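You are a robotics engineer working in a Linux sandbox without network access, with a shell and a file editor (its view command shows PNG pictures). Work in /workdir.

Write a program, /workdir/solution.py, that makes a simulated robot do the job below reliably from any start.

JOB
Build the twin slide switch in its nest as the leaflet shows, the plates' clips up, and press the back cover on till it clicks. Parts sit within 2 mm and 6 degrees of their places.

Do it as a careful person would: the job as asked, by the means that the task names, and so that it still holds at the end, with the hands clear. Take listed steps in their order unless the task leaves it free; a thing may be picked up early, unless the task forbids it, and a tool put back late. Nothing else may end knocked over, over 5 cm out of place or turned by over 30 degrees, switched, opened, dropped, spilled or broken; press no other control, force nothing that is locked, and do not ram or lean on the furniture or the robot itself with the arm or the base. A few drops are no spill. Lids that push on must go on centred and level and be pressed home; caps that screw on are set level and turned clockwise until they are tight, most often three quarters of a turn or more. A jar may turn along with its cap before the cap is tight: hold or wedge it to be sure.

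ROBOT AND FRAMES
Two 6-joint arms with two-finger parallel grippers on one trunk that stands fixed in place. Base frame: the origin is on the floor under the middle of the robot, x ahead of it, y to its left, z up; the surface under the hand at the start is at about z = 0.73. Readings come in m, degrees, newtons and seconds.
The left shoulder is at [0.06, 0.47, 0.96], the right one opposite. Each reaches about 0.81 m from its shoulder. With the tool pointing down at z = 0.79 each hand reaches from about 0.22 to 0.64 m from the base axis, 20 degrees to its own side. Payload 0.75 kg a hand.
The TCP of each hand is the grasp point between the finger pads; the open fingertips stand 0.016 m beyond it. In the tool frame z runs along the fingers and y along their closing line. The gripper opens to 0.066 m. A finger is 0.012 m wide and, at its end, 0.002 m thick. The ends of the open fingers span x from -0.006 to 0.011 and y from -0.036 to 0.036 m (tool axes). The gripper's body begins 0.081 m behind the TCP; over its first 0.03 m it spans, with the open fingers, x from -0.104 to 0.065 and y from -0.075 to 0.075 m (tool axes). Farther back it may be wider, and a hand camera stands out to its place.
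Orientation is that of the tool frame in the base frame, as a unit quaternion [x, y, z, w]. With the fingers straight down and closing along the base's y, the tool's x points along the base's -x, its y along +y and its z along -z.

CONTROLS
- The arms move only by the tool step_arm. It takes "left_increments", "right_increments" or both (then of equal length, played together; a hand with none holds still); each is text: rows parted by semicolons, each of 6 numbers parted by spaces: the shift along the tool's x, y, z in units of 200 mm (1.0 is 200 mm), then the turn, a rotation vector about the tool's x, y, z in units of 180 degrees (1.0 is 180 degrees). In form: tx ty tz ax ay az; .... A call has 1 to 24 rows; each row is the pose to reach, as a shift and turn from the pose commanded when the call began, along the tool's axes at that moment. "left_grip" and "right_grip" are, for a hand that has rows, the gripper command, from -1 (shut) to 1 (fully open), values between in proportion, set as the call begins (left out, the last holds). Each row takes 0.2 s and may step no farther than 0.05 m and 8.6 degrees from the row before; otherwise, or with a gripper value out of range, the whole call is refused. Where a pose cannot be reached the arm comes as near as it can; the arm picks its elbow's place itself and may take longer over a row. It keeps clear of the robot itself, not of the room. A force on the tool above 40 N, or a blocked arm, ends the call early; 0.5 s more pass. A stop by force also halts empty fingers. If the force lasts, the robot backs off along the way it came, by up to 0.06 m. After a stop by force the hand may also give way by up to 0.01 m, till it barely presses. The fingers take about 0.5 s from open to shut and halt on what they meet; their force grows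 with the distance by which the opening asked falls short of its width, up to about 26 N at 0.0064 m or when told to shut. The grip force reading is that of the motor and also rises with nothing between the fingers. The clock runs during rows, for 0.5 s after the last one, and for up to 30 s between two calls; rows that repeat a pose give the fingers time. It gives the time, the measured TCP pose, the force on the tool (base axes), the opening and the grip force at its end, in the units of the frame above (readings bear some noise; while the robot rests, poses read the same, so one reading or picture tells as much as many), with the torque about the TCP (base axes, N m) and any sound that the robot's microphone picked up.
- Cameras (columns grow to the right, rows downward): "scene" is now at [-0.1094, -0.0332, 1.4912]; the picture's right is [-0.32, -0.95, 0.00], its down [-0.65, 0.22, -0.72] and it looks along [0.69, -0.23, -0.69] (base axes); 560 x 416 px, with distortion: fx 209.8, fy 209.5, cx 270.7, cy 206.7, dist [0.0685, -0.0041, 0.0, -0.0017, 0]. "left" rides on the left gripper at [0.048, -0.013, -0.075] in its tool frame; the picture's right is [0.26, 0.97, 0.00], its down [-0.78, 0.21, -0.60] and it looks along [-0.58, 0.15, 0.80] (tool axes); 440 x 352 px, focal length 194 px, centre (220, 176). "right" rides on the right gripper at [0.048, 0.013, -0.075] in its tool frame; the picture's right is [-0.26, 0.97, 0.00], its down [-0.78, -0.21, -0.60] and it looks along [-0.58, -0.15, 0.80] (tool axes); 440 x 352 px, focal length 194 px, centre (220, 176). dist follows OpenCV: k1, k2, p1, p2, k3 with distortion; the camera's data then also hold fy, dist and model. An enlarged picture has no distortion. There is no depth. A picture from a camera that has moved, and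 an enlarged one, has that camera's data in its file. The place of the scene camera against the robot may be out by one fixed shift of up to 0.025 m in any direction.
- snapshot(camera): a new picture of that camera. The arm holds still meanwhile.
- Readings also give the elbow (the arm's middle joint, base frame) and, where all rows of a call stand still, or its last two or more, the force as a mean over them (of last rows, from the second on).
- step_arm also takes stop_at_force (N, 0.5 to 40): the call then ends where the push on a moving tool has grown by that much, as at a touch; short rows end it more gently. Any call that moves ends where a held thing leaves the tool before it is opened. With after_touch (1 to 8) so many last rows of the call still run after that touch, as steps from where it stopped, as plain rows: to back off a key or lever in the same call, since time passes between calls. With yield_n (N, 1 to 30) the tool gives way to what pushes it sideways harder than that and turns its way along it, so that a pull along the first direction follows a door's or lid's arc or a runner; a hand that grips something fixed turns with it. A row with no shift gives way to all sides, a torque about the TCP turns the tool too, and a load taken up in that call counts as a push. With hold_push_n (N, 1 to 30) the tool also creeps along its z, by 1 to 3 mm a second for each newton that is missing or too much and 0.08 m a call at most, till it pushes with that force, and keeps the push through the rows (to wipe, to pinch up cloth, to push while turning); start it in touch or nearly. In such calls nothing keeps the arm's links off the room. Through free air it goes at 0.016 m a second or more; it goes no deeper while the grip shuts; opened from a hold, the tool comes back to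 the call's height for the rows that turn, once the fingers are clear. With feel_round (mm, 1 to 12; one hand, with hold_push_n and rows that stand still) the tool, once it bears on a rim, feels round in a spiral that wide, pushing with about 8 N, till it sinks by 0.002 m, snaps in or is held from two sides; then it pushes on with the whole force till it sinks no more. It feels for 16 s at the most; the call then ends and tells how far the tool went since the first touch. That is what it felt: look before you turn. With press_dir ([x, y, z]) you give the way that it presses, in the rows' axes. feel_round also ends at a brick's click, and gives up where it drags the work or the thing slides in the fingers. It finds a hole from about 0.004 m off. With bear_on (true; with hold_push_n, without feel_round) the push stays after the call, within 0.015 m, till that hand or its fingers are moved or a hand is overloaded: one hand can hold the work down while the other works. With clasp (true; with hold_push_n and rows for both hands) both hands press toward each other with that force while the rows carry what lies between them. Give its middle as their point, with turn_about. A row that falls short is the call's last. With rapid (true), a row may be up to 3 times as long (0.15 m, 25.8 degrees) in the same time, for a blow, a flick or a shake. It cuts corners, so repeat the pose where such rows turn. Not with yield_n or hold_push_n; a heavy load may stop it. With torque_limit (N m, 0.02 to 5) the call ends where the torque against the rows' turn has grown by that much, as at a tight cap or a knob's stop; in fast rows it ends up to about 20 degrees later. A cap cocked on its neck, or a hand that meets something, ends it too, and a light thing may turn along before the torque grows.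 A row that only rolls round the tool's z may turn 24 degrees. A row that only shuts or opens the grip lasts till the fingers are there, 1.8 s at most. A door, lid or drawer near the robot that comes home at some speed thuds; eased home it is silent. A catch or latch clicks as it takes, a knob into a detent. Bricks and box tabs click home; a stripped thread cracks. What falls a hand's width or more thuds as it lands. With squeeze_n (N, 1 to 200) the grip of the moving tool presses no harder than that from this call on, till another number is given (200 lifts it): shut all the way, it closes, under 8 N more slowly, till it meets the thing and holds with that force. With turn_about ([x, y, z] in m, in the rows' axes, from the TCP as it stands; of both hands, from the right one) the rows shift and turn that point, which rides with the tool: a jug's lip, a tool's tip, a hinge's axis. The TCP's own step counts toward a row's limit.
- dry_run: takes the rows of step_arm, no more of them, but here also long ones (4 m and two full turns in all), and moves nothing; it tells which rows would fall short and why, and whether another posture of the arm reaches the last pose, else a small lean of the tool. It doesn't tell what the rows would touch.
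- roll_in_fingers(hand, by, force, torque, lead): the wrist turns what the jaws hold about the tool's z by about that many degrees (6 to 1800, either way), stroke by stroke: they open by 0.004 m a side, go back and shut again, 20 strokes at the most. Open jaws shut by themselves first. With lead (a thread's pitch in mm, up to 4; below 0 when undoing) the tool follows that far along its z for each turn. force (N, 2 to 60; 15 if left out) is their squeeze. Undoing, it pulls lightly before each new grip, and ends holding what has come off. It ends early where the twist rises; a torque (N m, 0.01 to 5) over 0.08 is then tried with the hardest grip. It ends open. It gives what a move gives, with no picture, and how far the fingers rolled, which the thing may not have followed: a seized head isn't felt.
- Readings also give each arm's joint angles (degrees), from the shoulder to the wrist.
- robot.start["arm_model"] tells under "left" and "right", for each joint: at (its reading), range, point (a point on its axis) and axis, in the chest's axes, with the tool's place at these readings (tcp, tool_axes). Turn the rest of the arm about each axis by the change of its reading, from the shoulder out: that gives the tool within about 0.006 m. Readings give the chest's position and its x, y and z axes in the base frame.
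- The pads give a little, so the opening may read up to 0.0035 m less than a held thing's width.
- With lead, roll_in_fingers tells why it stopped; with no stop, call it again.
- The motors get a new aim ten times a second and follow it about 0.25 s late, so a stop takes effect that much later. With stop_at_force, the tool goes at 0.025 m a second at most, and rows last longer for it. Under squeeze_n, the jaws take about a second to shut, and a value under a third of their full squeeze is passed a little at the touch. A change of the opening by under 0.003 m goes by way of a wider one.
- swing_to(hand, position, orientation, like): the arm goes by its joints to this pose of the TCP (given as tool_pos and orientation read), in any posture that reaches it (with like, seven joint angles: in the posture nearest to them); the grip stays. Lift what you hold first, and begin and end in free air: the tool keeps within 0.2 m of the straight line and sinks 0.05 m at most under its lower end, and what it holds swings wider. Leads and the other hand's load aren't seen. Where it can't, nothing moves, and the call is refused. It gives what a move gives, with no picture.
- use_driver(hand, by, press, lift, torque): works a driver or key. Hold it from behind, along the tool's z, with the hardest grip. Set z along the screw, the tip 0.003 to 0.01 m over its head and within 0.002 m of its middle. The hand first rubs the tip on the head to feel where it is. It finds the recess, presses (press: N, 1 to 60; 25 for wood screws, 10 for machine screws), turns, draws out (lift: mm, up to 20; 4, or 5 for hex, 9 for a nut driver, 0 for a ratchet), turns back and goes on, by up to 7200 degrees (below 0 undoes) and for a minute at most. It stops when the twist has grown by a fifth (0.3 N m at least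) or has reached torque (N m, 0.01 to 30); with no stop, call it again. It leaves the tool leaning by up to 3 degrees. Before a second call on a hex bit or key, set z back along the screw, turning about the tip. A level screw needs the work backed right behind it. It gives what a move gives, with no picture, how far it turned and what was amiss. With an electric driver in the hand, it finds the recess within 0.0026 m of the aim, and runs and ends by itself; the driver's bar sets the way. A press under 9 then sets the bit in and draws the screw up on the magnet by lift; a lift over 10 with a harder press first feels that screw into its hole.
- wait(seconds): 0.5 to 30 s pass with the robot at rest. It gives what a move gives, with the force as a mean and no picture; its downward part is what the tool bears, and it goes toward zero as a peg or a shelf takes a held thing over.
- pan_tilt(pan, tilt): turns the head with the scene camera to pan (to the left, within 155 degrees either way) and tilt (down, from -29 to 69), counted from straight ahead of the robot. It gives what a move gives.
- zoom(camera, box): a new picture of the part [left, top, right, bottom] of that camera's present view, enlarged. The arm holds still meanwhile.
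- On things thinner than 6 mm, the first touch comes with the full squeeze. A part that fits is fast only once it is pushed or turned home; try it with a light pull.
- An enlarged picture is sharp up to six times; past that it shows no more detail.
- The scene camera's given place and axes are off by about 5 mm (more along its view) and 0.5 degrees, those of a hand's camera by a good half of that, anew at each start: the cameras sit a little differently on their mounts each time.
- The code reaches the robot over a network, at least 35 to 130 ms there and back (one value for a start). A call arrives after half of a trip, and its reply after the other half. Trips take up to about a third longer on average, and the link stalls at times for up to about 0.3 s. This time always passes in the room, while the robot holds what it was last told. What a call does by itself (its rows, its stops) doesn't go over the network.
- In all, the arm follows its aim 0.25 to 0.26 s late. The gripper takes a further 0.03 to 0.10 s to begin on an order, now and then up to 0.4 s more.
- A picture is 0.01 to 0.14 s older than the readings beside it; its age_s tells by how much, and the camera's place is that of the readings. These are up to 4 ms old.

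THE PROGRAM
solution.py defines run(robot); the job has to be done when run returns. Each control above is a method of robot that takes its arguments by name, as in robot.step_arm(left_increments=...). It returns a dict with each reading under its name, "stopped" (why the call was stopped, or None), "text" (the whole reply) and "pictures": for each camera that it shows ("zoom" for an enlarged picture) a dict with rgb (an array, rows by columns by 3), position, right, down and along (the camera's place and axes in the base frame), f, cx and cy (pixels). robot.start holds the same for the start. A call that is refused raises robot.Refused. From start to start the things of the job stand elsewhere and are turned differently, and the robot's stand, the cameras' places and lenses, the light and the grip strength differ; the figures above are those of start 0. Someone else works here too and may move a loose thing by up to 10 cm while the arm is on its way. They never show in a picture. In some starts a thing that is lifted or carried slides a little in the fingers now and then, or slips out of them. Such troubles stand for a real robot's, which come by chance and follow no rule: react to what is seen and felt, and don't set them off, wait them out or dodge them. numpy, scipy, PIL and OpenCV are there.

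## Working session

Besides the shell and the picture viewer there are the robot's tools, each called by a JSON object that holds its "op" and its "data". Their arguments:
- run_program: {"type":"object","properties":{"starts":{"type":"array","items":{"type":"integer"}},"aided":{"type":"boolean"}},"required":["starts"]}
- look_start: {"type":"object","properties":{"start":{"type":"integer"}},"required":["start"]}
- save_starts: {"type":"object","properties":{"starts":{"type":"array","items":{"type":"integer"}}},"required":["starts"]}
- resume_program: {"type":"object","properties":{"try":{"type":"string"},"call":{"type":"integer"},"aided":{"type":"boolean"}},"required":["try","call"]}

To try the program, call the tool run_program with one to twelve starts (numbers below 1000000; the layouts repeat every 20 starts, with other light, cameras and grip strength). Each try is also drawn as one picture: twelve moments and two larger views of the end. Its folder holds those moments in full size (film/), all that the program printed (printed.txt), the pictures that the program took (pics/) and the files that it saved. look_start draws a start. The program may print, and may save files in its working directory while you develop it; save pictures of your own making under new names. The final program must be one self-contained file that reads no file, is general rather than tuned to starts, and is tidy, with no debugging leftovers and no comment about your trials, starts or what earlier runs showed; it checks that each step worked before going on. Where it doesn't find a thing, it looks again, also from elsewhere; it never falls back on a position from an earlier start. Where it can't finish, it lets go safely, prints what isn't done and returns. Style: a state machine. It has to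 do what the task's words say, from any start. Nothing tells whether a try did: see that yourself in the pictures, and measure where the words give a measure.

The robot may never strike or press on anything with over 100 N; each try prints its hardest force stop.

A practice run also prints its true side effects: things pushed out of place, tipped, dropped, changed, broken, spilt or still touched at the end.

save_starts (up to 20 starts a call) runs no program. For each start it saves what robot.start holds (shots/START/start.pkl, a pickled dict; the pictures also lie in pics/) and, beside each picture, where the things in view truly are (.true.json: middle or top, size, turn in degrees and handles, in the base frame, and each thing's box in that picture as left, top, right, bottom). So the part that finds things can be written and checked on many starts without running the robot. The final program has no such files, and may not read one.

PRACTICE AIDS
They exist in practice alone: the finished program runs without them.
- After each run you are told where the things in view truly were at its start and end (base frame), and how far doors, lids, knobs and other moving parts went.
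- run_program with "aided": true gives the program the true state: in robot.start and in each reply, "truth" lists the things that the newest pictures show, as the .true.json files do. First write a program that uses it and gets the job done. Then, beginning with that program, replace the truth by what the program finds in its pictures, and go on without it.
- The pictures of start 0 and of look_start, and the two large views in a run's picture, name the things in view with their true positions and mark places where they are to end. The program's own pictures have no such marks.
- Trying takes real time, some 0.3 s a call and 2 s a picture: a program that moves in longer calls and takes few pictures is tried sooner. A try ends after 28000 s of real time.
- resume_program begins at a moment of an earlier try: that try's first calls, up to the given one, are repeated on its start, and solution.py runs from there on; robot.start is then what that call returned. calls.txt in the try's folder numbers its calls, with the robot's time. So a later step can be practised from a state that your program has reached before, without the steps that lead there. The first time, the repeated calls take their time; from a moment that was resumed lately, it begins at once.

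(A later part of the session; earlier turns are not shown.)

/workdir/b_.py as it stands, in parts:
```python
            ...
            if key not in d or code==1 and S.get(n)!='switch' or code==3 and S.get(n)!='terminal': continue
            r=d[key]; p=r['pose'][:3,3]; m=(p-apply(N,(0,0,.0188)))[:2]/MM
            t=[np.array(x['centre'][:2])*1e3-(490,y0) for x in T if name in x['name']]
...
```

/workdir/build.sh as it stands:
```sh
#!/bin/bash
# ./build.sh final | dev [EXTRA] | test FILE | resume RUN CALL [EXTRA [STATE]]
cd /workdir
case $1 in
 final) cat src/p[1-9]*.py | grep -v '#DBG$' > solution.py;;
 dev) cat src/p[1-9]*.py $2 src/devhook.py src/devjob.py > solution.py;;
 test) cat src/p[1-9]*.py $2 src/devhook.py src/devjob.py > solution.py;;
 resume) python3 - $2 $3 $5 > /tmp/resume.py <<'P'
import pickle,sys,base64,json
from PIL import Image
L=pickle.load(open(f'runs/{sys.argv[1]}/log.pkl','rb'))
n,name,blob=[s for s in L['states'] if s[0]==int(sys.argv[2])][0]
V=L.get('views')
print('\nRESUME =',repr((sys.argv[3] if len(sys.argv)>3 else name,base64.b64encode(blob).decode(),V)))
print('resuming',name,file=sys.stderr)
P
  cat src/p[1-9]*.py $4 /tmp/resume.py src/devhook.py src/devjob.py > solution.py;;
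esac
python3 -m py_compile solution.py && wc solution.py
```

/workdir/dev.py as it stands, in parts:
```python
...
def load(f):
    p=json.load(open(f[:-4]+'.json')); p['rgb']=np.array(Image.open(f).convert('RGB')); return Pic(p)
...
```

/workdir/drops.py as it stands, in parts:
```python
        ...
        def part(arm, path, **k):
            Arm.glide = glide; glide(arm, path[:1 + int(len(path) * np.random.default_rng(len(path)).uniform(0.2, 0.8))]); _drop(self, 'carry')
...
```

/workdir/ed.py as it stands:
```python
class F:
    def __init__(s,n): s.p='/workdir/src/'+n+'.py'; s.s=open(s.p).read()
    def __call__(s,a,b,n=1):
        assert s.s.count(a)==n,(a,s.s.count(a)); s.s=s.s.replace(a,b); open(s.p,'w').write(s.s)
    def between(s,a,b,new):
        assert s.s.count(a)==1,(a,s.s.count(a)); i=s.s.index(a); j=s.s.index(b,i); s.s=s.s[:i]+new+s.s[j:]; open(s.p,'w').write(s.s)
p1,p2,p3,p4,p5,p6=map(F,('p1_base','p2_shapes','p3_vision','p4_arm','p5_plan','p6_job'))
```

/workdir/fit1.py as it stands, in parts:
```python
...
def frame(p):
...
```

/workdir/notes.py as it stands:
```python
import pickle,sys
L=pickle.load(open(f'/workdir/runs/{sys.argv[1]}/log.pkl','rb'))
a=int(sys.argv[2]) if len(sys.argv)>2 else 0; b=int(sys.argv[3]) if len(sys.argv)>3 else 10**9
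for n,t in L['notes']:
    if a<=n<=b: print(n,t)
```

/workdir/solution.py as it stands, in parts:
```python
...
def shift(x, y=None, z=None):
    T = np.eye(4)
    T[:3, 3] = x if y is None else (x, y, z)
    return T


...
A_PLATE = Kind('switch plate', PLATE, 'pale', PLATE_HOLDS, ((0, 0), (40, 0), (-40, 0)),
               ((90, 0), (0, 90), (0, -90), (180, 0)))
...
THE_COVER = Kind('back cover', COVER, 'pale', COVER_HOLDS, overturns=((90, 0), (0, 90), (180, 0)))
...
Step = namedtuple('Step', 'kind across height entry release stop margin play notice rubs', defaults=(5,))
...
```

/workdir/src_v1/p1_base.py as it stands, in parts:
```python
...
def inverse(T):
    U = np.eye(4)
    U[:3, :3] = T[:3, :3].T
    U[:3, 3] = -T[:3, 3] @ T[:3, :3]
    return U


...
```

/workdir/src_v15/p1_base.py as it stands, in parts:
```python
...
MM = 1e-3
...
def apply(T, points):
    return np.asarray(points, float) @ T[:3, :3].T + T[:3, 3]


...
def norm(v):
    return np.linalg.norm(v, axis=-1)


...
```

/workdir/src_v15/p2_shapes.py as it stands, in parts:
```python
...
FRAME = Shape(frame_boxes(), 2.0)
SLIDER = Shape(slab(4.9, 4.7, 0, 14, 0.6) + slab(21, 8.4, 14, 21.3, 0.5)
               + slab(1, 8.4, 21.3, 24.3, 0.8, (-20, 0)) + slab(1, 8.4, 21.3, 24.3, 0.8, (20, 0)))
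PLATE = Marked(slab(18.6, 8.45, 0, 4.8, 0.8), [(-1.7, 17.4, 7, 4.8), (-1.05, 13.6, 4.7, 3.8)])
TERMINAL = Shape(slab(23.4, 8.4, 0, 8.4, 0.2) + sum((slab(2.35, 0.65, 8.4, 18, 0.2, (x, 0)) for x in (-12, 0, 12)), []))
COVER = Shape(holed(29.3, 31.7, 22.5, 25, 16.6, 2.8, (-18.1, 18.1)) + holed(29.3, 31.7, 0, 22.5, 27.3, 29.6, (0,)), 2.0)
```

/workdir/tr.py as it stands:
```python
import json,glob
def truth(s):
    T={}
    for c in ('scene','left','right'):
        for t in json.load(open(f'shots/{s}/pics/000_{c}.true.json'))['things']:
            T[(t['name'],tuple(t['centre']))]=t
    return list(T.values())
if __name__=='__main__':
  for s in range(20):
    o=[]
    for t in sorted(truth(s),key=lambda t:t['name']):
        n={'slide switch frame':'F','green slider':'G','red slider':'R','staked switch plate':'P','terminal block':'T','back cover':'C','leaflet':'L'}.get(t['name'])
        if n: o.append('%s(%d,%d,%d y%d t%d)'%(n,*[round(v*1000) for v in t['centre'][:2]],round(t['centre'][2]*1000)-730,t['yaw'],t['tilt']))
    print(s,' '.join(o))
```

```bash
cd /workdir && cat > c_.py <<'E'
import numpy as np
np.set_printoptions(precision=2,suppress=True)
R=np.load('/tmp/R.npy')
for code,name in enumerate(('frame','plate','cover','terminal')):
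    r=R[(R[:,0]==code)&((R[:,8]==1)|(code>1))]
    print(name)
    for a,b in ((-1,-.25),(-.25,-.12),(-.12,0),(0,.12),(.12,.25),(.25,1)):
        s=r[(r[:,6]>a)&(r[:,6]<=b)]
        if len(s)>2:
            e=s[:,2]-s[:,4]; print('  slope %.2f n %d err mean %.2f sd %.2f | meas mean %.2f sd %.2f true mean %.2f sd %.2f'%(s[:,6].mean(),len(s),e.mean(),np.sqrt(max(e.var()-1/12,0)),s[:,2].mean(),s[:,2].std(),s[:,4].mean(),s[:,4].std()))
r=R[R[:,0]==1]; e=r[:,2]-r[:,4]
print(r[np.argsort(-abs(e))[:12]][:,[2,4,6,7,10]])
E
python3 c_.py
```

```text
frame
  slope -0.32 n 25 err mean 0.15 sd 0.29 | meas mean -0.09 sd 0.20 true mean -0.24 sd 0.51
  slope -0.18 n 34 err mean 0.09 sd 0.29 | meas mean 0.24 sd 0.26 true mean 0.15 sd 0.35
  slope -0.06 n 32 err mean 0.19 sd 0.10 | meas mean 0.06 sd 0.35 true mean -0.12 sd 0.41
  slope 0.05 n 9 err mean 0.21 sd 0.13 | meas mean -0.01 sd 0.29 true mean -0.22 sd 0.42
  slope 0.18 n 17 err mean 0.10 sd 0.26 | meas mean -0.02 sd 0.35 true mean -0.12 sd 0.47
  slope 0.33 n 17 err mean -0.11 sd 0.25 | meas mean -0.06 sd 0.26 true mean 0.06 sd 0.42
plate
  slope -0.33 n 29 err mean 0.13 sd 0.51 | meas mean -0.35 sd 0.67 true mean -0.48 sd 0.50
  slope -0.18 n 32 err mean 0.31 sd 0.46 | meas mean 0.37 sd 0.87 true mean 0.06 sd 0.66
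  slope -0.06 n 30 err mean 0.18 sd 0.42 | meas mean -0.05 sd 0.68 true mean -0.23 sd 0.67
  slope 0.06 n 9 err mean 0.00 sd 0.34 | meas mean -0.22 sd 0.38 true mean -0.22 sd 0.42
  slope 0.19 n 15 err mean 0.03 sd 0.43 | meas mean 0.17 sd 0.77 true mean 0.13 sd 0.50
  slope 0.35 n 19 err mean -0.70 sd 0.57 | meas mean -0.07 sd 0.81 true mean 0.63 sd 0.67
cover
  slope -0.12 n 4 err mean -0.19 sd 0.00 | meas mean 0.06 sd 0.38 true mean 0.25 sd 0.43
  slope -0.06 n 20 err mean 0.13 sd 0.00 | meas mean 0.03 sd 0.31 true mean -0.10 sd 0.44
  slope 0.05 n 33 err mean 0.12 sd 0.11 | meas mean 0.03 sd 0.35 true mean -0.09 sd 0.38
terminal
  slope -0.27 n 12 err mean 0.49 sd 0.72 | meas mean 0.24 sd 0.97 true mean -0.25 sd 0.60
  slope -0.18 n 24 err mean 0.33 sd 0.61 | meas mean -0.00 sd 0.76 true mean -0.33 sd 0.62
  slope -0.07 n 31 err mean 0.21 sd 0.76 | meas mean 0.08 sd 1.04 true mean -0.13 sd 0.61
  slope 0.03 n 17 err mean 0.31 sd 0.41 | meas mean 0.49 sd 0.81 true mean 0.18 sd 0.71
  slope 0.19 n 18 err mean 0.05 sd 0.51 | meas mean 0.49 sd 0.77 true mean 0.44 sd 0.60
  slope 0.33 n 18 err mean -0.54 sd 0.69 | meas mean -0.26 sd 0.64 true mean 0.28 sd 0.73
[[-1.02  1.    0.42  0.13  0.84]
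 [-0.98  1.    0.39  0.14  0.76]
 [ 1.67  0.   -0.31  0.14  0.81]
 [-1.59  0.    0.38  0.13  0.83]
 [ 0.56 -1.   -0.4   0.13  0.78]
 [-1.46  0.    0.24  0.15  0.82]
 [ 1.37  0.   -0.18  0.14  0.89]
 [-0.36  1.    0.4   0.13  0.72]
 [ 1.29  0.   -0.23  0.15  0.81]
 [ 1.28  0.   -0.1   0.14  0.85]
 [ 0.8   2.    0.36  0.13  0.8 ]
 [ 0.19 -1.   -0.09  0.15  0.8 ]]
```

```bash
cd /workdir && export OMP_NUM_THREADS=1 OPENBLAS_NUM_THREADS=1 && sed -i 's|m=(p-apply(N,(0,0,.0188)))\[:2\]/MM|m=apply(inverse(N),p)[1::-1]*(1,-1)/MM|' b_.py && python3 b_.py && python3 c_.py
```

```text
frame y insp 134 coef [ 0.09 -0.24  0.19] se [0.03 0.15 0.1 ] sd 0.28 -> 0.24
frame x insp 134 coef [0.01 0.33] se [0.04 0.25] sd 0.38 -> 0.38
frame y other 1277 coef [ 0.16 -0.1   0.05] se [0.01 0.06 0.04] sd 0.36 -> 0.32
frame x other 1277 coef [-0.04  0.05] se [0.01 0.06] sd 0.41 -> 0.41
plate y insp 134 coef [-0.01 -1.02 -0.  ] se [0.03 0.12 0.05] sd 0.26 -> 0.09
plate x insp 134 coef [-0.07 -0.44] se [0.03 0.32] sd 0.13 -> 0.09
cover y other 57 coef [0.1  0.9  0.13] se [0.04 0.55 0.11] sd 0.12 -> 0.00
cover x other 57 coef [-0.1  -0.21] se [0.34 0.97] sd 0.16 -> 0.16
terminal y other 120 coef [ 0.11 -1.    0.19] se [0.04 0.19 0.06] sd 0.38 -> 0.28
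terminal x other 120 coef [-0.09  0.22] se [0.06 0.62] sd 0.16 -> 0.15
[ 0  0  2 40 49 18 23  2  0  0]
frame
  slope -0.32 n 25 err mean 0.16 sd 0.28 | meas mean -0.08 sd 0.20 true mean -0.24 sd 0.51
  slope -0.18 n 34 err mean 0.10 sd 0.29 | meas mean 0.24 sd 0.26 true mean 0.15 sd 0.35
  slope -0.06 n 32 err mean 0.19 sd 0.09 | meas mean 0.07 sd 0.35 true mean -0.12 sd 0.41
  slope 0.05 n 9 err mean 0.21 sd 0.12 | meas mean -0.01 sd 0.29 true mean -0.22 sd 0.42
  slope 0.18 n 17 err mean 0.10 sd 0.26 | meas mean -0.02 sd 0.35 true mean -0.12 sd 0.47
  slope 0.33 n 17 err mean -0.11 sd 0.25 | meas mean -0.06 sd 0.26 true mean 0.06 sd 0.42
plate
  slope -0.33 n 29 err mean 0.31 sd 0.19 | meas mean -0.17 sd 0.44 true mean -0.48 sd 0.50
  slope -0.18 n 32 err mean 0.17 sd 0.16 | meas mean 0.23 sd 0.51 true mean 0.06 sd 0.66
  slope -0.06 n 30 err mean 0.03 sd 0.00 | meas mean -0.20 sd 0.65 true mean -0.23 sd 0.67
  slope 0.06 n 9 err mean 0.14 sd 0.00 | meas mean -0.08 sd 0.43 true mean -0.22 sd 0.42
  slope 0.19 n 15 err mean -0.17 sd 0.00 | meas mean -0.04 sd 0.48 true mean 0.13 sd 0.50
  slope 0.35 n 19 err mean -0.42 sd 0.16 | meas mean 0.21 sd 0.45 true mean 0.63 sd 0.67
cover
  slope -0.12 n 4 err mean -0.20 sd 0.00 | meas mean 0.05 sd 0.39 true mean 0.25 sd 0.43
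  slope -0.06 n 20 err mean 0.13 sd 0.00 | meas mean 0.03 sd 0.32 true mean -0.10 sd 0.44
  slope 0.05 n 33 err mean 0.12 sd 0.11 | meas mean 0.03 sd 0.34 true mean -0.09 sd 0.38
terminal
  slope -0.27 n 12 err mean 0.47 sd 0.45 | meas mean 0.22 sd 0.72 true mean -0.25 sd 0.60
  slope -0.18 n 24 err mean 0.21 sd 0.19 | meas mean -0.13 sd 0.47 true mean -0.33 sd 0.62
  slope -0.07 n 31 err mean 0.17 sd 0.00 | meas mean 0.04 sd 0.67 true mean -0.13 sd 0.61
  slope 0.03 n 17 err mean 0.27 sd 0.27 | meas mean 0.45 sd 0.61 true mean 0.18 sd 0.71
  slope 0.19 n 18 err mean 0.02 sd 0.23 | meas mean 0.47 sd 0.51 true mean 0.44 sd 0.60
  slope 0.33 n 18 err mean -0.27 sd 0.52 | meas mean 0.01 sd 0.56 true mean 0.28 sd 0.73
[[-0.02  1.    0.39  0.14  0.76]
 [-0.06 -1.   -0.23  0.13  0.83]
 [ 0.16  1.    0.4   0.13  0.72]
 [ 0.17  1.    0.42  0.13  0.84]
 [ 1.22  2.    0.36  0.13  0.8 ]
 [-0.23 -1.   -0.14  0.14  0.63]
 [-0.23 -1.   -0.34  0.13  0.8 ]
 [-0.25 -1.   -0.35  0.14  0.79]
 [-0.25 -1.   -0.39  0.13  0.85]
 [ 0.74  0.   -0.23  0.15  0.81]
 [-0.27 -1.   -0.27  0.14  0.83]
 [-0.28 -1.   -0.4   0.13  0.78]]
```

```bash
cd /workdir && cat > c_.py <<'E'
import pickle,glob,re,numpy as np,collections
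np.set_printoptions(precision=2,suppress=True)
D=collections.defaultdict(list)
for f in sorted(glob.glob('runs/03[7-9]_*/log.pkl')+glob.glob('runs/043_*/log.pkl')):
    L=pickle.load(open(f,'rb')); k=0
    for n,t in L['notes']:
        if t[0]!=' ': st=t.split()[0]; k=0
        if t.startswith('  learn'):
            k+=1; a=np.array(re.findall(r'-?\d+\.?\d*(?:e[-+]\d+)?',t.split('[')[1].split(']')[0]),float)
            D[st,min(k,3)].append(a)
for k,v in D.items():
    v=np.array(v); print(k,len(v),np.median(v,0),1.48*np.median(abs(v-np.median(v,0)),0))
seen={}
for c in L['calls'][::-1]:
    for x in c[2].get('truth',[]):
        if x['name'] not in seen and abs(x['centre'][0]-.49)<.02 and abs(x['centre'][1]-.07)<.01: seen[x['name']]=x; print(x)
E
python3 c_.py
```

```text
('ORIENT', 1) 48 [ 9.89  0.86  0.8   0.24 -0.63 -1.1 ] [8.39 6.61 2.15 2.01 1.34 3.63]
('ORIENT', 2) 48 [ 0.66  3.59  1.28  0.01 -0.12 -1.27] [2.94 2.96 0.65 0.3  0.4  1.5 ]
('ORIENT', 3) 94 [ 3.62 -1.83 -0.22 -0.25  0.55 -0.24] [4.32 3.97 1.29 0.74 0.99 2.48]
('ALIGN', 1) 385 [-0.02 -0.08 -0.07  0.    0.    0.  ] [0.64 0.96 0.41 0.07 0.06 0.1 ]
('ALIGN', 2) 385 [-0.06 -0.05 -0.11  0.    0.    0.  ] [0.24 0.25 0.24 0.09 0.07 0.06]
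('INSPECT', 1) 398 [0.09 0.14 0.11 0.01 0.   0.01] [0.3  0.3  0.19 0.09 0.07 0.06]
('APPROACH', 1) 120 [-0.01  0.03  0.08 -0.01  0.01 -0.03] [1.41 0.81 0.9  0.07 0.13 0.17]
('ENGAGE', 1) 109 [-0.16 -0.09 -0.04  0.02 -0.02  0.  ] [0.22 0.24 0.22 0.12 0.09 0.06]
('PRESS', 1) 24 [0.81 0.26 0.29 0.01 0.01 0.04] [0.81 0.43 0.36 0.03 0.05 0.04]
('CHECK_COVER', 1) 57 [ 0.02 -0.02  0.05  0.01  0.05  0.  ] [0.19 0.19 0.19 0.03 0.04 0.04]
{'name': 'slide switch frame', 'centre': [0.49, 0.07, 0.756], 'size': [0.059, 0.063, 0.021], 'yaw': 90.0, 'tilt': 0, 'foot_top_z': [0.746, 0.767]}
{'name': 'green slider', 'centre': [0.471, 0.071, 0.748], 'size': [0.042, 0.017, 0.025], 'yaw': 90.0, 'tilt': 0, 'foot_top_z': [0.736, 0.761]}
{'name': 'red slider', 'centre': [0.508, 0.07, 0.748], 'size': [0.042, 0.017, 0.025], 'yaw': -90.0, 'tilt': 0, 'foot_top_z': [0.736, 0.761]}
{'name': 'staked switch plate', 'centre': [0.507, 0.069, 0.76], 'size': [0.037, 0.017, 0.005], 'yaw': -90.0, 'tilt': 0, 'foot_top_z': [0.758, 0.763]}
{'name': 'terminal block', 'centre': [0.508, 0.07, 0.772], 'size': [0.047, 0.017, 0.018], 'yaw': -90.0, 'tilt': 0, 'foot_top_z': [0.763, 0.781]}
{'name': 'back cover', 'centre': [0.49, 0.07, 0.763], 'size': [0.059, 0.063, 0.025], 'yaw': -90.0, 'tilt': 0, 'foot_top_z': [0.75, 0.775]}
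```

```bash
cd /workdir && export OMP_NUM_THREADS=1 OPENBLAS_NUM_THREADS=1 && cat thaw.py; cat > c_.py <<'E'
from d2 import *
import collections
# at the last look before insertion: measured held pose (relative to nest) against the truth
D=collections.defaultdict(list)
names=dict(FRAME='frame',SLIDER='slider',PLATE='switch plate',TERMINAL='terminal',COVER='cover')
for f in sorted(glob.glob('runs/03[6-9]_*/log.pkl')+glob.glob('runs/043_*/log.pkl')):
    L=pickle.load(open(f,'rb'))
    cov=[x for c in L['calls'][::-1] for x in c[2].get('truth',[]) if 'frame' in x['name']]
    y0=round((cov[0]['centre'][1]*1e3+80)/50)*50-80
    by={}
    for r in L['fits']: by.setdefault(r['tag'],{})[(str(r['shape']),r['kind'])]=r
    ST={}
    for n,t in L['notes']:
        if t[0]!=' ': st=t.split()[0]
        if t.startswith('  in hand'): ST[n]=st
    for n,d in by.items():
        if ('NEST','fit') not in d or ST.get(n) not in ('ALIGN','ENGAGE'): continue
        N=d['NEST','fit']
        for k,name in names.items():
            if (k,'measure') not in d: continue
            r=d[k,'measure']; P=inverse(N['pose'])@N['cam']@inverse(r['cam'])@r['pose']
            c=apply(P,globals()[k].centre); e=apply(inverse(N['pose']),N['cam'][:3,3])-c
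            m=c[[1,0,2]]*(1,-1,1)/MM; s=e[[1,0]]*(1,-1)/e[2]
            t=[np.array(x['centre'])*1e3-(490,y0,730) for x in L['calls'][n][2].get('truth',[]) if name in x['name']]
            t=[v for v in t if norm(v-m)<4]
            if t: D[k,ST[n]].append((*(m-t[0]),*s))
for k,v in D.items():
    v=np.array(v); o=''
    for j in (0,1):
        A=np.c_[np.ones(len(v)),v[:,3+j]]; c=np.linalg.lstsq(A,v[:,j],rcond=None)[0]; res=v[:,j]-A@c
        o+=' %s: slope %.2f+-%.2f err %.2f coef %s se %.2f sd %.2f->%.2f |'%('xy'[j],v[:,3+j].mean(),v[:,3+j].std(),v[:,j].mean(),c,np.sqrt(inverse(A.T@A)[1,1]*res.var()),np.sqrt(max((v[:,j]**2).mean()-1/12,0)),np.sqrt(max(res.var()-1/12,0)))
    print(k,len(v),o,'z %.2f'%v[:,2].mean())
E
python3 c_.py
```

```text
from d2 import *
import d2,io,zlib
Pick.__new__.__defaults__=(0,)
def thaw(blob):
    class U(pickle.Unpickler):
        def persistent_load(s,k): return eval(k,vars(d2),{'robot':None})
    return U(io.BytesIO(zlib.decompress(blob))).load()
def job_at(run,n,name=None):
    L=pickle.load(open(f'runs/{run}/log.pkl','rb')); return thaw([s for s in L['states'] if s[0]>=n and name in(None,s[1])][0][2])
exec(open('src/devjob.py').read().split('def show_pose')[1].join(['def show_pose','']).split("if globals().get('RESUME')")[0])
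('FRAME', 'ALIGN') 120  x: slope 0.22+-0.31 err -0.20 coef [-0.1  -0.42] se 0.11 sd 0.35->0.27 | y: slope 0.03+-0.14 err 0.25 coef [ 0.27 -0.61] se 0.33 sd 0.49->0.41 | z -0.26
('SLIDER', 'ALIGN') 241  x: slope 0.11+-0.07 err -0.03 coef [ 0.2 -2.1] se 0.47 sd 0.49->0.46 | y: slope -0.05+-0.27 err 0.16 coef [ 0.09 -1.28] se 0.11 sd 0.52->0.35 | z -0.28
('PLATE', 'ALIGN') 240  x: slope 0.07+-0.12 err -0.10 coef [-0.06 -0.53] se 0.21 sd 0.30->0.27 | y: slope -0.06+-0.36 err 0.17 coef [ 0.14 -0.57] se 0.08 sd 0.41->0.31 | z -0.09
('PLATE', 'ENGAGE') 134  x: slope 0.07+-0.12 err -0.12 coef [-0.11 -0.25] se 0.24 sd 0.22->0.18 | y: slope -0.09+-0.35 err 0.08 coef [ 0.   -0.97] se 0.09 sd 0.42->0.22 | z -0.35
('TERMINAL', 'ALIGN') 240  x: slope 0.12+-0.08 err -0.04 coef [ 0.04 -0.69] se 0.40 sd 0.38->0.38 | y: slope 0.01+-0.33 err 0.07 coef [ 0.07 -0.64] se 0.08 sd 0.38->0.31 | z 0.11
('COVER', 'ALIGN') 120  x: slope -0.72+-0.25 err -0.02 coef [-0.06 -0.05] se 0.15 sd 0.29->0.29 | y: slope -0.07+-0.15 err 0.20 coef [0.2  0.05] se 0.30 sd 0.45->0.41 | z 0.26
```

```bash
cd /workdir && python3 - <<'E'
from ed import *
p6("""            correction = found.pose @ inverse(frame.pose)
""", """            # Seen aslant, small parts seem to lie a little farther off than they do; their seats are shifted to match.
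            slant = (frame.centre - picture.eye) / (picture.eye - frame.centre)[2] * (1, 1, 0)
            correction = shift(0.9 * MM * slant * (self.part.kind is not THE_COVER)) @ found.pose @ inverse(frame.pose)
""")
p5("Step(A_PLATE, 18, 27.6, 36.4, 27.6, 0.7, 4.5, 0.8, 0.15)","Step(A_PLATE, 18, 27.6, 36.4, 27.6, 0.7, 4.5, 0.65, 0.15)")
p5("Step(A_PLATE, -18, 27.6, 36.4, 27.6, 0.7, 4.5, 0.8, 0.15)","Step(A_PLATE, -18, 27.6, 36.4, 27.6, 0.7, 4.5, 0.65, 0.15)")
E
./build.sh final; awk 'length>120' solution.py; ./build.sh dev
```

```text
 1835 12386 98033 solution.py
  1971  13426 107002 solution.py
```

{"op": "run_program", "data": {"starts": [122006,122113,122217,122311,122407,122501,122609,122715,122819,122902,123004,123108], "aided": true}}

```text
start 122006: the program ran to its end; ended at 957 s after 531 calls; force stops 0; side effects: none; picture: runs/045_start122006/film.png
truly, at the start (base frame, m): slide switch frame middle [0.379, -0.151, 0.74], turned 7.0 degrees; green slider middle [0.486, 0.077, 0.745], turned -30.0 degrees; red slider middle [0.554, 0.188, 0.742], turned 102.0 degrees; terminal block middle [0.365, -0.243, 0.739], turned -30.0 degrees; staked switch plate middle [0.518, -0.046, 0.746], turned -92.0 degrees; terminal block middle [0.363, 0.07, 0.739], turned 139.0 degrees; back cover middle [0.502, -0.206, 0.742], turned -103.0 degrees; nest insert middle [0.465, -0.345, 0.737], turned -94.0 degrees; guide pillar middle [0.65, -0.29, 0.78], turned -90.0 degrees
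truly, at the end (base frame, m): slide switch frame middle [0.49, 0.07, 0.756], turned 90.0 degrees; green slider middle [0.471, 0.07, 0.748], turned -90.0 degrees; red slider middle [0.508, 0.07, 0.748], turned 90.0 degrees; terminal block middle [0.472, 0.07, 0.772], turned -90.0 degrees; terminal block middle [0.508, 0.07, 0.772], turned -90.0 degrees; back cover middle [0.49, 0.07, 0.763], turned -90.0 degrees; die spring middle [0.46, -0.645, 0.752], turned -90.0 degrees; die spring middle [0.46, -0.71, 0.752], turned -90.0 degrees; nest insert middle [0.465, -0.345, 0.737], turned -94.0 degrees
The switch is built and its cover has clicked home.

start 122113: the program ran to its end; ended at 776 s after 468 calls; force stops 0; side effects: none; picture: runs/045_start122113/film.png
truly, at the start (base frame, m): slide switch frame middle [0.505, 0.199, 0.74], turned 163.0 degrees; green slider middle [0.522, 0.133, 0.737], turned 176.0 degrees; red slider middle [0.621, 0.142, 0.742], turned 97.0 degrees; staked switch plate middle [0.485, -0.059, 0.738], turned -92.0 degrees; terminal block middle [0.304, 0.043, 0.739], turned -94.0 degrees; staked switch plate middle [0.519, -0.055, 0.746], turned -90.0 degrees; terminal block middle [0.385, 0.086, 0.739], turned 41.0 degrees; back cover middle [0.589, -0.169, 0.742], turned -39.0 degrees; nest insert middle [0.465, -0.345, 0.737], turned -94.0 degrees; guide pillar middle [0.65, -0.29, 0.78], turned -90.0 degrees
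truly, at the end (base frame, m): slide switch frame middle [0.489, 0.07, 0.756], turned -90.0 degrees; green slider middle [0.472, 0.07, 0.748], turned -90.0 degrees; staked switch plate middle [0.472, 0.069, 0.76], turned -90.0 degrees; terminal block middle [0.472, 0.07, 0.772], turned -90.0 degrees; staked switch plate middle [0.507, 0.07, 0.76], turned -90.0 degrees; terminal block middle [0.507, 0.069, 0.772], turned 90.0 degrees; back cover middle [0.489, 0.07, 0.763], turned -90.0 degrees; die spring middle [0.46, -0.645, 0.752], turned -90.0 degrees; die spring middle [0.46, -0.71, 0.752], turned -90.0 degrees; nest insert middle [0.465, -0.345, 0.737], turned -94.0 degrees
The switch is built and its cover has clicked home.

start 122217: the program ran to its end; ended at 765 s after 447 calls; force stops 0; side effects: none; picture: runs/045_start122217/film.png
truly, at the start (base frame, m): slide switch frame middle [0.394, 0.32, 0.74], turned -167.0 degrees; green slider middle [0.583, 0.335, 0.742], turned 167.0 degrees; red slider middle [0.408, 0.057, 0.742], turned -94.0 degrees; staked switch plate middle [0.487, -0.119, 0.738], turned -92.0 degrees; terminal block middle [0.601, 0.103, 0.739], turned 147.0 degrees; staked switch plate middle [0.519, -0.105, 0.746], turned -90.0 degrees; terminal block middle [0.517, -0.209, 0.739], turned 144.0 degrees; back cover middle [0.408, -0.283, 0.742], turned -157.0 degrees
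truly, at the end (base frame, m): slide switch frame middle [0.489, 0.02, 0.756], turned -90.0 degrees; green slider middle [0.471, 0.021, 0.748], turned 90.0 degrees; red slider middle [0.508, 0.02, 0.748], turned -90.0 degrees; staked switch plate middle [0.471, 0.021, 0.76], turned -89.0 degrees; terminal block middle [0.472, 0.02, 0.772], turned 90.0 degrees; staked switch plate middle [0.508, 0.02, 0.76], turned -90.0 degrees; terminal block middle [0.508, 0.02, 0.772], turned -90.0 degrees; back cover middle [0.489, 0.02, 0.763], turned 90.0 degrees; die spring middle [0.46, -0.695, 0.752], turned -90.0 degrees; nest insert middle [0.465, -0.395, 0.737], turned -94.0 degrees; die spring middle [0.46, -0.76, 0.752], turned -90.0 degrees
The switch is built and its cover has clicked home.

start 122311: the program ran to its end; ended at 692 s after 407 calls; force stops 0; side effects: none; picture: runs/045_start122311/film.png
truly, at the start (base frame, m): slide switch frame middle [0.605, 0.277, 0.74], turned 93.0 degrees; green slider middle [0.466, 0.36, 0.742], turned 162.0 degrees; red slider middle [0.423, 0.305, 0.742], turned -78.0 degrees; staked switch plate middle [0.483, 0.083, 0.743], turned -99.0 degrees; terminal block middle [0.542, -0.146, 0.739], turned -124.0 degrees; staked switch plate middle [0.519, 0.095, 0.746], turned -90.0 degrees; terminal block middle [0.576, 0.13, 0.739], turned -85.0 degrees; back cover middle [0.386, 0.135, 0.742], turned 35.0 degrees; nest insert middle [0.465, -0.195, 0.737], turned -94.0 degrees; guide pillar middle [0.65, -0.14, 0.78], turned -90.0 degrees
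truly, at the end (base frame, m): slide switch frame middle [0.49, 0.22, 0.756], turned 90.0 degrees; green slider middle [0.471, 0.22, 0.748], turned 90.0 degrees; red slider middle [0.508, 0.22, 0.748], turned -90.0 degrees; staked switch plate middle [0.472, 0.22, 0.76], turned -90.0 degrees; terminal block middle [0.472, 0.219, 0.772], turned 90.0 degrees; terminal block middle [0.508, 0.219, 0.772], turned -90.0 degrees; back cover middle [0.49, 0.22, 0.763], turned 90.0 degrees; die spring middle [0.46, -0.56, 0.752], turned -90.0 degrees; die spring middle [0.46, -0.495, 0.752], turned -90.0 degrees; punch plate middle [0.56, -0.535, 0.743], turned -87.0 degrees
The switch is built and its cover has clicked home.

start 122407: the program ran to its end; ended at 765 s after 443 calls; force stops 0; side effects: none; picture: runs/045_start122407/film.png
truly, at the start (base frame, m): slide switch frame middle [0.484, 0.238, 0.74], turned -74.0 degrees; green slider middle [0.55, 0.421, 0.742], turned -25.0 degrees; red slider middle [0.395, 0.088, 0.742], turned 46.0 degrees; staked switch plate middle [0.481, 0.002, 0.743], turned -88.0 degrees; terminal block middle [0.584, -0.123, 0.739], turned 17.0 degrees; staked switch plate middle [0.519, -0.005, 0.746], turned -90.0 degrees; terminal block middle [0.481, -0.233, 0.739], turned 180.0 degrees; back cover middle [0.294, 0.056, 0.742], turned -139.0 degrees; nest insert middle [0.465, -0.295, 0.737], turned -94.0 degrees; guide pillar middle [0.65, -0.24, 0.78], turned -90.0 degrees; guide pillar middle [0.65, -0.28, 0.78], turned -90.0 degrees
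truly, at the end (base frame, m): slide switch frame middle [0.49, 0.12, 0.756], turned -90.0 degrees; red slider middle [0.508, 0.12, 0.748], turned 90.0 degrees; terminal block middle [0.472, 0.12, 0.772], turned -90.0 degrees; terminal block middle [0.508, 0.119, 0.772], turned -90.0 degrees; back cover middle [0.49, 0.12, 0.763], turned 90.0 degrees; die spring middle [0.46, -0.595, 0.752], turned -90.0 degrees; die spring middle [0.46, -0.66, 0.752], turned -90.0 degrees; punch plate middle [0.56, -0.635, 0.743], turned -87.0 degrees; nest insert middle [0.465, -0.295, 0.737], turned -94.0 degrees
The switch is built and its cover has clicked home.

start 122501: the program ran to its end; ended at 772 s after 438 calls; force stops 0; side effects: none; picture: runs/045_start122501/film.png
truly, at the start (base frame, m): slide switch frame middle [0.346, 0.13, 0.74], turned 150.0 degrees; green slider middle [0.552, 0.124, 0.742], turned 116.0 degrees; red slider middle [0.563, 0.062, 0.742], turned 144.0 degrees; staked switch plate middle [0.471, -0.005, 0.746], turned -90.0 degrees; terminal block middle [0.407, -0.139, 0.739], turned 132.0 degrees; staked switch plate middle [0.509, -0.01, 0.743], turned -91.0 degrees; terminal block middle [0.401, 0.051, 0.739], turned -10.0 degrees; back cover middle [0.527, -0.148, 0.742], turned -122.0 degrees; leaflet middle [0.711, 0.147, 0.863], turned -96.0 degrees; nest insert middle [0.465, -0.295, 0.737], turned -94.0 degrees
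truly, at the end (base frame, m): slide switch frame middle [0.49, 0.12, 0.756], turned 90.0 degrees; green slider middle [0.471, 0.12, 0.748], turned 90.0 degrees; staked switch plate middle [0.507, 0.12, 0.76], turned -90.0 degrees; terminal block middle [0.472, 0.119, 0.772], turned 90.0 degrees; terminal block middle [0.507, 0.12, 0.772], turned -90.0 degrees; back cover middle [0.49, 0.12, 0.763], turned 90.0 degrees; die spring middle [0.46, -0.595, 0.752], turned -90.0 degrees; die spring middle [0.46, -0.66, 0.752], turned -90.0 degrees; nest insert middle [0.465, -0.295, 0.737], turned -94.0 degrees
the switch plate does not sit right yet
The switch is built and its cover has clicked home.

start 122609: the program ran to its end; ended at 868 s after 507 calls; force stops 4, the hardest at 40 N; side effects: none; picture: runs/045_start122609/film.png
truly, at the start (base frame, m): slide switch frame middle [0.376, 0.111, 0.74], turned -35.0 degrees; green slider middle [0.605, 0.135, 0.742], turned 59.0 degrees; red slider middle [0.417, 0.286, 0.742], turned 38.0 degrees; staked switch plate middle [0.487, -0.057, 0.738], turned -87.0 degrees; terminal block middle [0.582, -0.1, 0.739], turned 24.0 degrees; staked switch plate middle [0.519, -0.055, 0.746], turned -90.0 degrees; terminal block middle [0.355, -0.005, 0.739], turned 138.0 degrees; back cover middle [0.379, -0.096, 0.742], turned -151.0 degrees; nest insert middle [0.465, -0.345, 0.737], turned -94.0 degrees; guide pillar middle [0.65, -0.29, 0.78], turned -90.0 degrees
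truly, at the end (base frame, m): slide switch frame middle [0.49, 0.07, 0.756], turned 90.0 degrees; green slider middle [0.472, 0.07, 0.749], turned -90.0 degrees; red slider middle [0.508, 0.07, 0.749], turned 90.0 degrees; staked switch plate middle [0.487, -0.057, 0.738], turned -87.0 degrees; terminal block middle [0.582, -0.1, 0.739], turned 24.0 degrees; staked switch plate middle [0.508, 0.07, 0.76], turned -90.0 degrees; terminal block middle [0.355, -0.005, 0.739], turned 138.0 degrees; back cover middle [0.379, -0.096, 0.742], turned -151.0 degrees; die spring middle [0.46, -0.645, 0.752], turned -90.0 degrees; die spring middle [0.46, -0.71, 0.752], turned -90.0 degrees; nest insert middle [0.465, -0.345, 0.737], turned -94.0 degrees
the right arm was held up
the right arm was held up
the right arm was held up
the right arm was held up
Not done: seating the switch plate, seating the terminal block, seating the terminal block, seating the back cover, pressing the cover home.

start 122715: the program ran to its end; ended at 638 s after 381 calls; force stops 0; side effects: none; picture: runs/045_start122715/film.png
truly, at the start (base frame, m): slide switch frame middle [0.283, 0.128, 0.74], turned 15.0 degrees; green slider middle [0.554, 0.331, 0.742], turned 149.0 degrees; red slider middle [0.545, 0.15, 0.742], turned -141.0 degrees; staked switch plate middle [0.484, -0.117, 0.738], turned -94.0 degrees; terminal block middle [0.326, -0.151, 0.739], turned -123.0 degrees; staked switch plate middle [0.519, -0.105, 0.746], turned -90.0 degrees; terminal block middle [0.509, -0.219, 0.739], turned 167.0 degrees; back cover middle [0.317, -0.033, 0.742], turned 109.0 degrees; nest insert middle [0.465, -0.395, 0.737], turned -94.0 degrees; guide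 pillar middle [0.65, -0.34, 0.78], turned -90.0 degrees; guide pillar middle [0.65, -0.38, 0.78], turned -90.0 degrees
truly, at the end (base frame, m): slide switch frame middle [0.49, 0.02, 0.756], turned -90.0 degrees; green slider middle [0.472, 0.021, 0.748], turned 90.0 degrees; red slider middle [0.507, 0.02, 0.748], turned 90.0 degrees; staked switch plate middle [0.472, 0.021, 0.76], turned -90.0 degrees; terminal block middle [0.507, 0.02, 0.772], turned -90.0 degrees; staked switch plate middle [0.507, 0.02, 0.76], turned -90.0 degrees; terminal block middle [0.472, 0.021, 0.772], turned -90.0 degrees; back cover middle [0.49, 0.02, 0.763], turned 91.0 degrees; die spring middle [0.46, -0.695, 0.752], turned -90.0 degrees; nest insert middle [0.465, -0.395, 0.737], turned -94.0 degrees; die spring middle [0.46, -0.76, 0.752], turned -90.0 degrees
the switch plate does not sit right yet
The switch is built and its cover has clicked home.

start 122819: the program ran to its end; ended at 839 s after 515 calls; force stops 0; side effects: none; picture: runs/045_start122819/film.png
truly, at the start (base frame, m): slide switch frame middle [0.413, 0.018, 0.74], turned -120.0 degrees; green slider middle [0.376, 0.172, 0.742], turned 109.0 degrees; red slider middle [0.501, 0.059, 0.742], turned -158.0 degrees; staked switch plate middle [0.487, -0.211, 0.738], turned -92.0 degrees; terminal block middle [0.401, -0.219, 0.739], turned 86.0 degrees; staked switch plate middle [0.52, -0.22, 0.746], turned -91.0 degrees; terminal block middle [0.582, -0.129, 0.739], turned -63.0 degrees; back cover middle [0.512, -0.376, 0.742], turned 87.0 degrees; nest insert middle [0.465, -0.495, 0.737], turned -94.0 degrees; guide pillar middle [0.65, -0.44, 0.78], turned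 -90.0 degrees
truly, at the end (base frame, m): slide switch frame middle [0.49, -0.08, 0.756], turned -90.0 degrees; green slider middle [0.472, -0.08, 0.748], turned 90.0 degrees; red slider middle [0.508, -0.081, 0.748], turned -90.0 degrees; staked switch plate middle [0.472, -0.08, 0.76], turned -90.0 degrees; terminal block middle [0.508, -0.079, 0.772], turned 90.0 degrees; staked switch plate middle [0.508, -0.08, 0.76], turned -90.0 degrees; terminal block middle [0.472, -0.08, 0.772], turned -90.0 degrees; back cover middle [0.49, -0.08, 0.763], turned 90.0 degrees; nest insert middle [0.465, -0.495, 0.737], turned -94.0 degrees; die spring middle [0.46, -0.795, 0.752], turned -90.0 degrees
The switch is built and its cover has clicked home.

start 122902: the program ran to its end; ended at 837 s after 453 calls; force stops 0; side effects: none; picture: runs/045_start122902/film.png
truly, at the start (base frame, m): slide switch frame middle [0.31, -0.069, 0.74], turned 56.0 degrees; green slider middle [0.596, 0.107, 0.742], turned -168.0 degrees; red slider middle [0.436, 0.152, 0.742], turned -10.0 degrees; staked switch plate middle [0.483, -0.118, 0.742], turned -101.0 degrees; terminal block middle [0.414, 0.083, 0.739], turned 94.0 degrees; staked switch plate middle [0.518, -0.118, 0.746], turned -92.0 degrees; terminal block middle [0.594, -0.1, 0.739], turned -172.0 degrees; back cover middle [0.546, -0.371, 0.742], turned 16.0 degrees; nest insert middle [0.465, -0.395, 0.737], turned -94.0 degrees
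truly, at the end (base frame, m): slide switch frame middle [0.49, 0.02, 0.756], turned 90.0 degrees; green slider middle [0.472, 0.021, 0.748], turned 90.0 degrees; red slider middle [0.509, 0.02, 0.748], turned -90.0 degrees; terminal block middle [0.508, 0.019, 0.772], turned 90.0 degrees; terminal block middle [0.473, 0.019, 0.772], turned -90.0 degrees; back cover middle [0.49, 0.02, 0.763], turned -90.0 degrees; die spring middle [0.46, -0.695, 0.752], turned -90.0 degrees; nest insert middle [0.465, -0.395, 0.737], turned -94.0 degrees; die spring middle [0.46, -0.76, 0.752], turned -90.0 degrees
the switch plate does not sit right yet
The switch is built and its cover has clicked home.

start 123004: the program ran to its end; ended at 689 s after 410 calls; force stops 0; side effects: none; picture: runs/045_start123004/film.png
truly, at the start (base frame, m): slide switch frame middle [0.384, -0.095, 0.74], turned 30.0 degrees; green slider middle [0.415, 0.011, 0.742], turned -104.0 degrees; red slider middle [0.554, -0.111, 0.742], turned 22.0 degrees; staked switch plate middle [0.471, -0.205, 0.746], turned -90.0 degrees; terminal block middle [0.618, -0.194, 0.739], turned -88.0 degrees; staked switch plate middle [0.519, -0.205, 0.746], turned -90.0 degrees; terminal block middle [0.379, -0.21, 0.739], turned -109.0 degrees; back cover middle [0.484, -0.356, 0.742], turned -154.0 degrees; nest insert middle [0.465, -0.495, 0.737], turned -94.0 degrees; guide pillar middle [0.65, -0.44, 0.78], turned -90.0 degrees; guide pillar middle [0.65, -0.48, 0.78], turned -90.0 degrees; staking punch middle [0.65, -0.52, 0.758], turned -90.0 degrees; staking punch middle [0.65, -0.56, 0.758], turned -90.0 degrees; leaflet middle [0.747, -0.124, 0.863], turned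 -89.0 degrees
truly, at the end (base frame, m): slide switch frame middle [0.49, -0.08, 0.756], turned -90.0 degrees; green slider middle [0.471, -0.08, 0.748], turned -90.0 degrees; staked switch plate middle [0.507, -0.08, 0.76], turned -90.0 degrees; terminal block middle [0.472, -0.08, 0.772], turned -90.0 degrees; terminal block middle [0.507, -0.08, 0.772], turned -90.0 degrees; back cover middle [0.49, -0.08, 0.763], turned -90.0 degrees; nest insert middle [0.465, -0.495, 0.737], turned -94.0 degrees; die spring middle [0.46, -0.795, 0.752], turned -90.0 degrees
the switch plate does not sit right yet
The switch is built and its cover has clicked home.

start 123108: the program ran to its end; ended at 626 s after 391 calls; force stops 0; side effects: none; picture: runs/045_start123108/film.png
truly, at the start (base frame, m): slide switch frame middle [0.323, -0.017, 0.74], turned 106.0 degrees; green slider middle [0.611, 0.421, 0.742], turned 148.0 degrees; red slider middle [0.476, 0.267, 0.742], turned -11.0 degrees; staked switch plate middle [0.471, -0.005, 0.746], turned -90.0 degrees; terminal block middle [0.395, 0.11, 0.739], turned -141.0 degrees; staked switch plate middle [0.515, -0.004, 0.746], turned -79.0 degrees; terminal block middle [0.57, 0.165, 0.739], turned 132.0 degrees; back cover middle [0.502, -0.136, 0.742], turned 128.0 degrees; nest insert middle [0.465, -0.295, 0.737], turned -94.0 degrees; leaflet middle [0.755, 0.146, 0.863], turned -78.0 degrees; guide pillar middle [0.65, -0.24, 0.78], turned -90.0 degrees; guide pillar middle [0.65, -0.28, 0.78], turned -90.0 degrees; staking punch middle [0.65, -0.32, 0.758], turned -90.0 degrees
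truly, at the end (base frame, m): slide switch frame middle [0.49, 0.12, 0.756], turned 90.0 degrees; green slider middle [0.472, 0.12, 0.748], turned -90.0 degrees; red slider middle [0.508, 0.118, 0.748], turned 90.0 degrees; terminal block middle [0.508, 0.12, 0.772], turned -90.0 degrees; terminal block middle [0.473, 0.12, 0.772], turned 90.0 degrees; back cover middle [0.49, 0.12, 0.763], turned -90.0 degrees; die spring middle [0.46, -0.595, 0.752], turned -90.0 degrees; die spring middle [0.46, -0.66, 0.752], turned -90.0 degrees; nest insert middle [0.465, -0.295, 0.737], turned -94.0 degrees; punch plate middle [0.56, -0.635, 0.743], turned -87.0 degrees
The switch is built and its cover has clicked home.
```

```bash
cd /workdir; python3 fin.py $(ls runs | grep '^045_'); python3 drift.py 045_start123108; python3 notes.py 045_start122609 | grep -nE "STOPPED|SEATED" | cut -c1-170
```

```text
045_start122006   F0,0 Sn-1,0 Sf0,0 Pf0,0 Pn-1,1 Tf0,0 Tn0,0 C0,0
045_start122113   F-1,0 Sf-1,0 Sn0,0 Pf-1,0 Pn0,-1 Tf-1,-1 Tn0,0 C-1,0
045_start122217   F-1,0 Sf0,0 Sn-1,1 Pf0,0 Pn-1,1 Tf0,0 Tn0,0 C-1,0
045_start122311   F0,0 Sf0,0 Sn-1,0 Pf-1,0 Pn0,0 Tf0,-1 Tn0,-1 C0,0
045_start122407   F0,0 Sf0,0 Sn-1,-1 Pf0,0 Pn0,-1 Tf0,-1 Tn0,0 C0,0
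045_start122501   F0,0 Sf-1,1 Sn-1,0 Pf-1,0 Pn-1,0 Tf-1,0 Tn0,-1 C0,0
045_start122609  BAD count F0,0 Sf0,0,1 Sn0,0,1 Pf0,0
045_start122715   F0,0 Sf-1,0 Sn0,1 Pf-1,0 Pn0,1 Tf-1,0 Tn0,1 C0,0
045_start122819   F0,0 Sf0,-1 Sn0,0 Pf0,0 Pn0,0 Tf0,1 Tn0,0 C0,0
045_start122902   F0,0 Sf1,0 Sn0,1 Pf0,0 Pn0,1 Tf0,-1 Tn1,-1 C0,0
045_start123004   F0,0 Sf0,-1 Sn-1,0 Pf-1,0 Pn0,0 Tf-1,0 Tn0,0 C0,0
045_start123108   F0,0 Sf0,-2* Sn0,0 Pf0,-2* Pn0,0 Tf0,0 Tn1,0 C0,0
start123108 |gresl(-1.7)| F=-1 F=0 Pf=0 w0.5 F=1 Pf=-1 c-0.1 F=0 |swipl(0.6)| Pn=2 Pn=0 w1.1 Pf=-2 c0.3 F=-1 Pn=-1 |swipl(0.2)| |terbl(-0.1)| F=0 Pn=0 |terbl(-0.0)| Pf=-1 F=1 Pn=1 Pn=0 |bacco(0.5)| PRESS c0.7 Pn=1 c1.3 F=0 Pf=-2 Pn=0 c0.9 c0.5 F=-1 Pn=-1 c0.5 c-0.0 F=0 PRESS c0.8 c-0.3 Pn=0
89:76   SEATED frame q 0.64 [-0.88  0.37 -0.17  0.01 -0.02 -0.04]
134:110   SEATED red slider q 0.83 [-0.51  0.15  0.01  0.   -0.01  0.04]
205:175   SEATED green slider q 0.75 [ 0.21  0.05  0.02  0.    0.01 -0.1 ]
286:241   SEATED switch plate q 0.79 [ 0.21  0.73  0.07  0.    0.   -0.26]
312:262   STOPPED stopped (right hand): the force on the tool passed its limit at 40 N (the readings are from after the stop); the commanded pose is now the measured one
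366:312   STOPPED stopped (right hand): the force on the tool passed its limit at 40 N (the readings are from after the stop); the commanded pose is now the measured one
384:332   STOPPED stopped (right hand): the force on the tool passed its limit at 40 N (the readings are from after the stop); the commanded pose is now the measured one
582:502   STOPPED stopped (right hand): the force on the tool passed its limit at 40 N (the readings are from after the stop); the commanded pose is now the measured one
```

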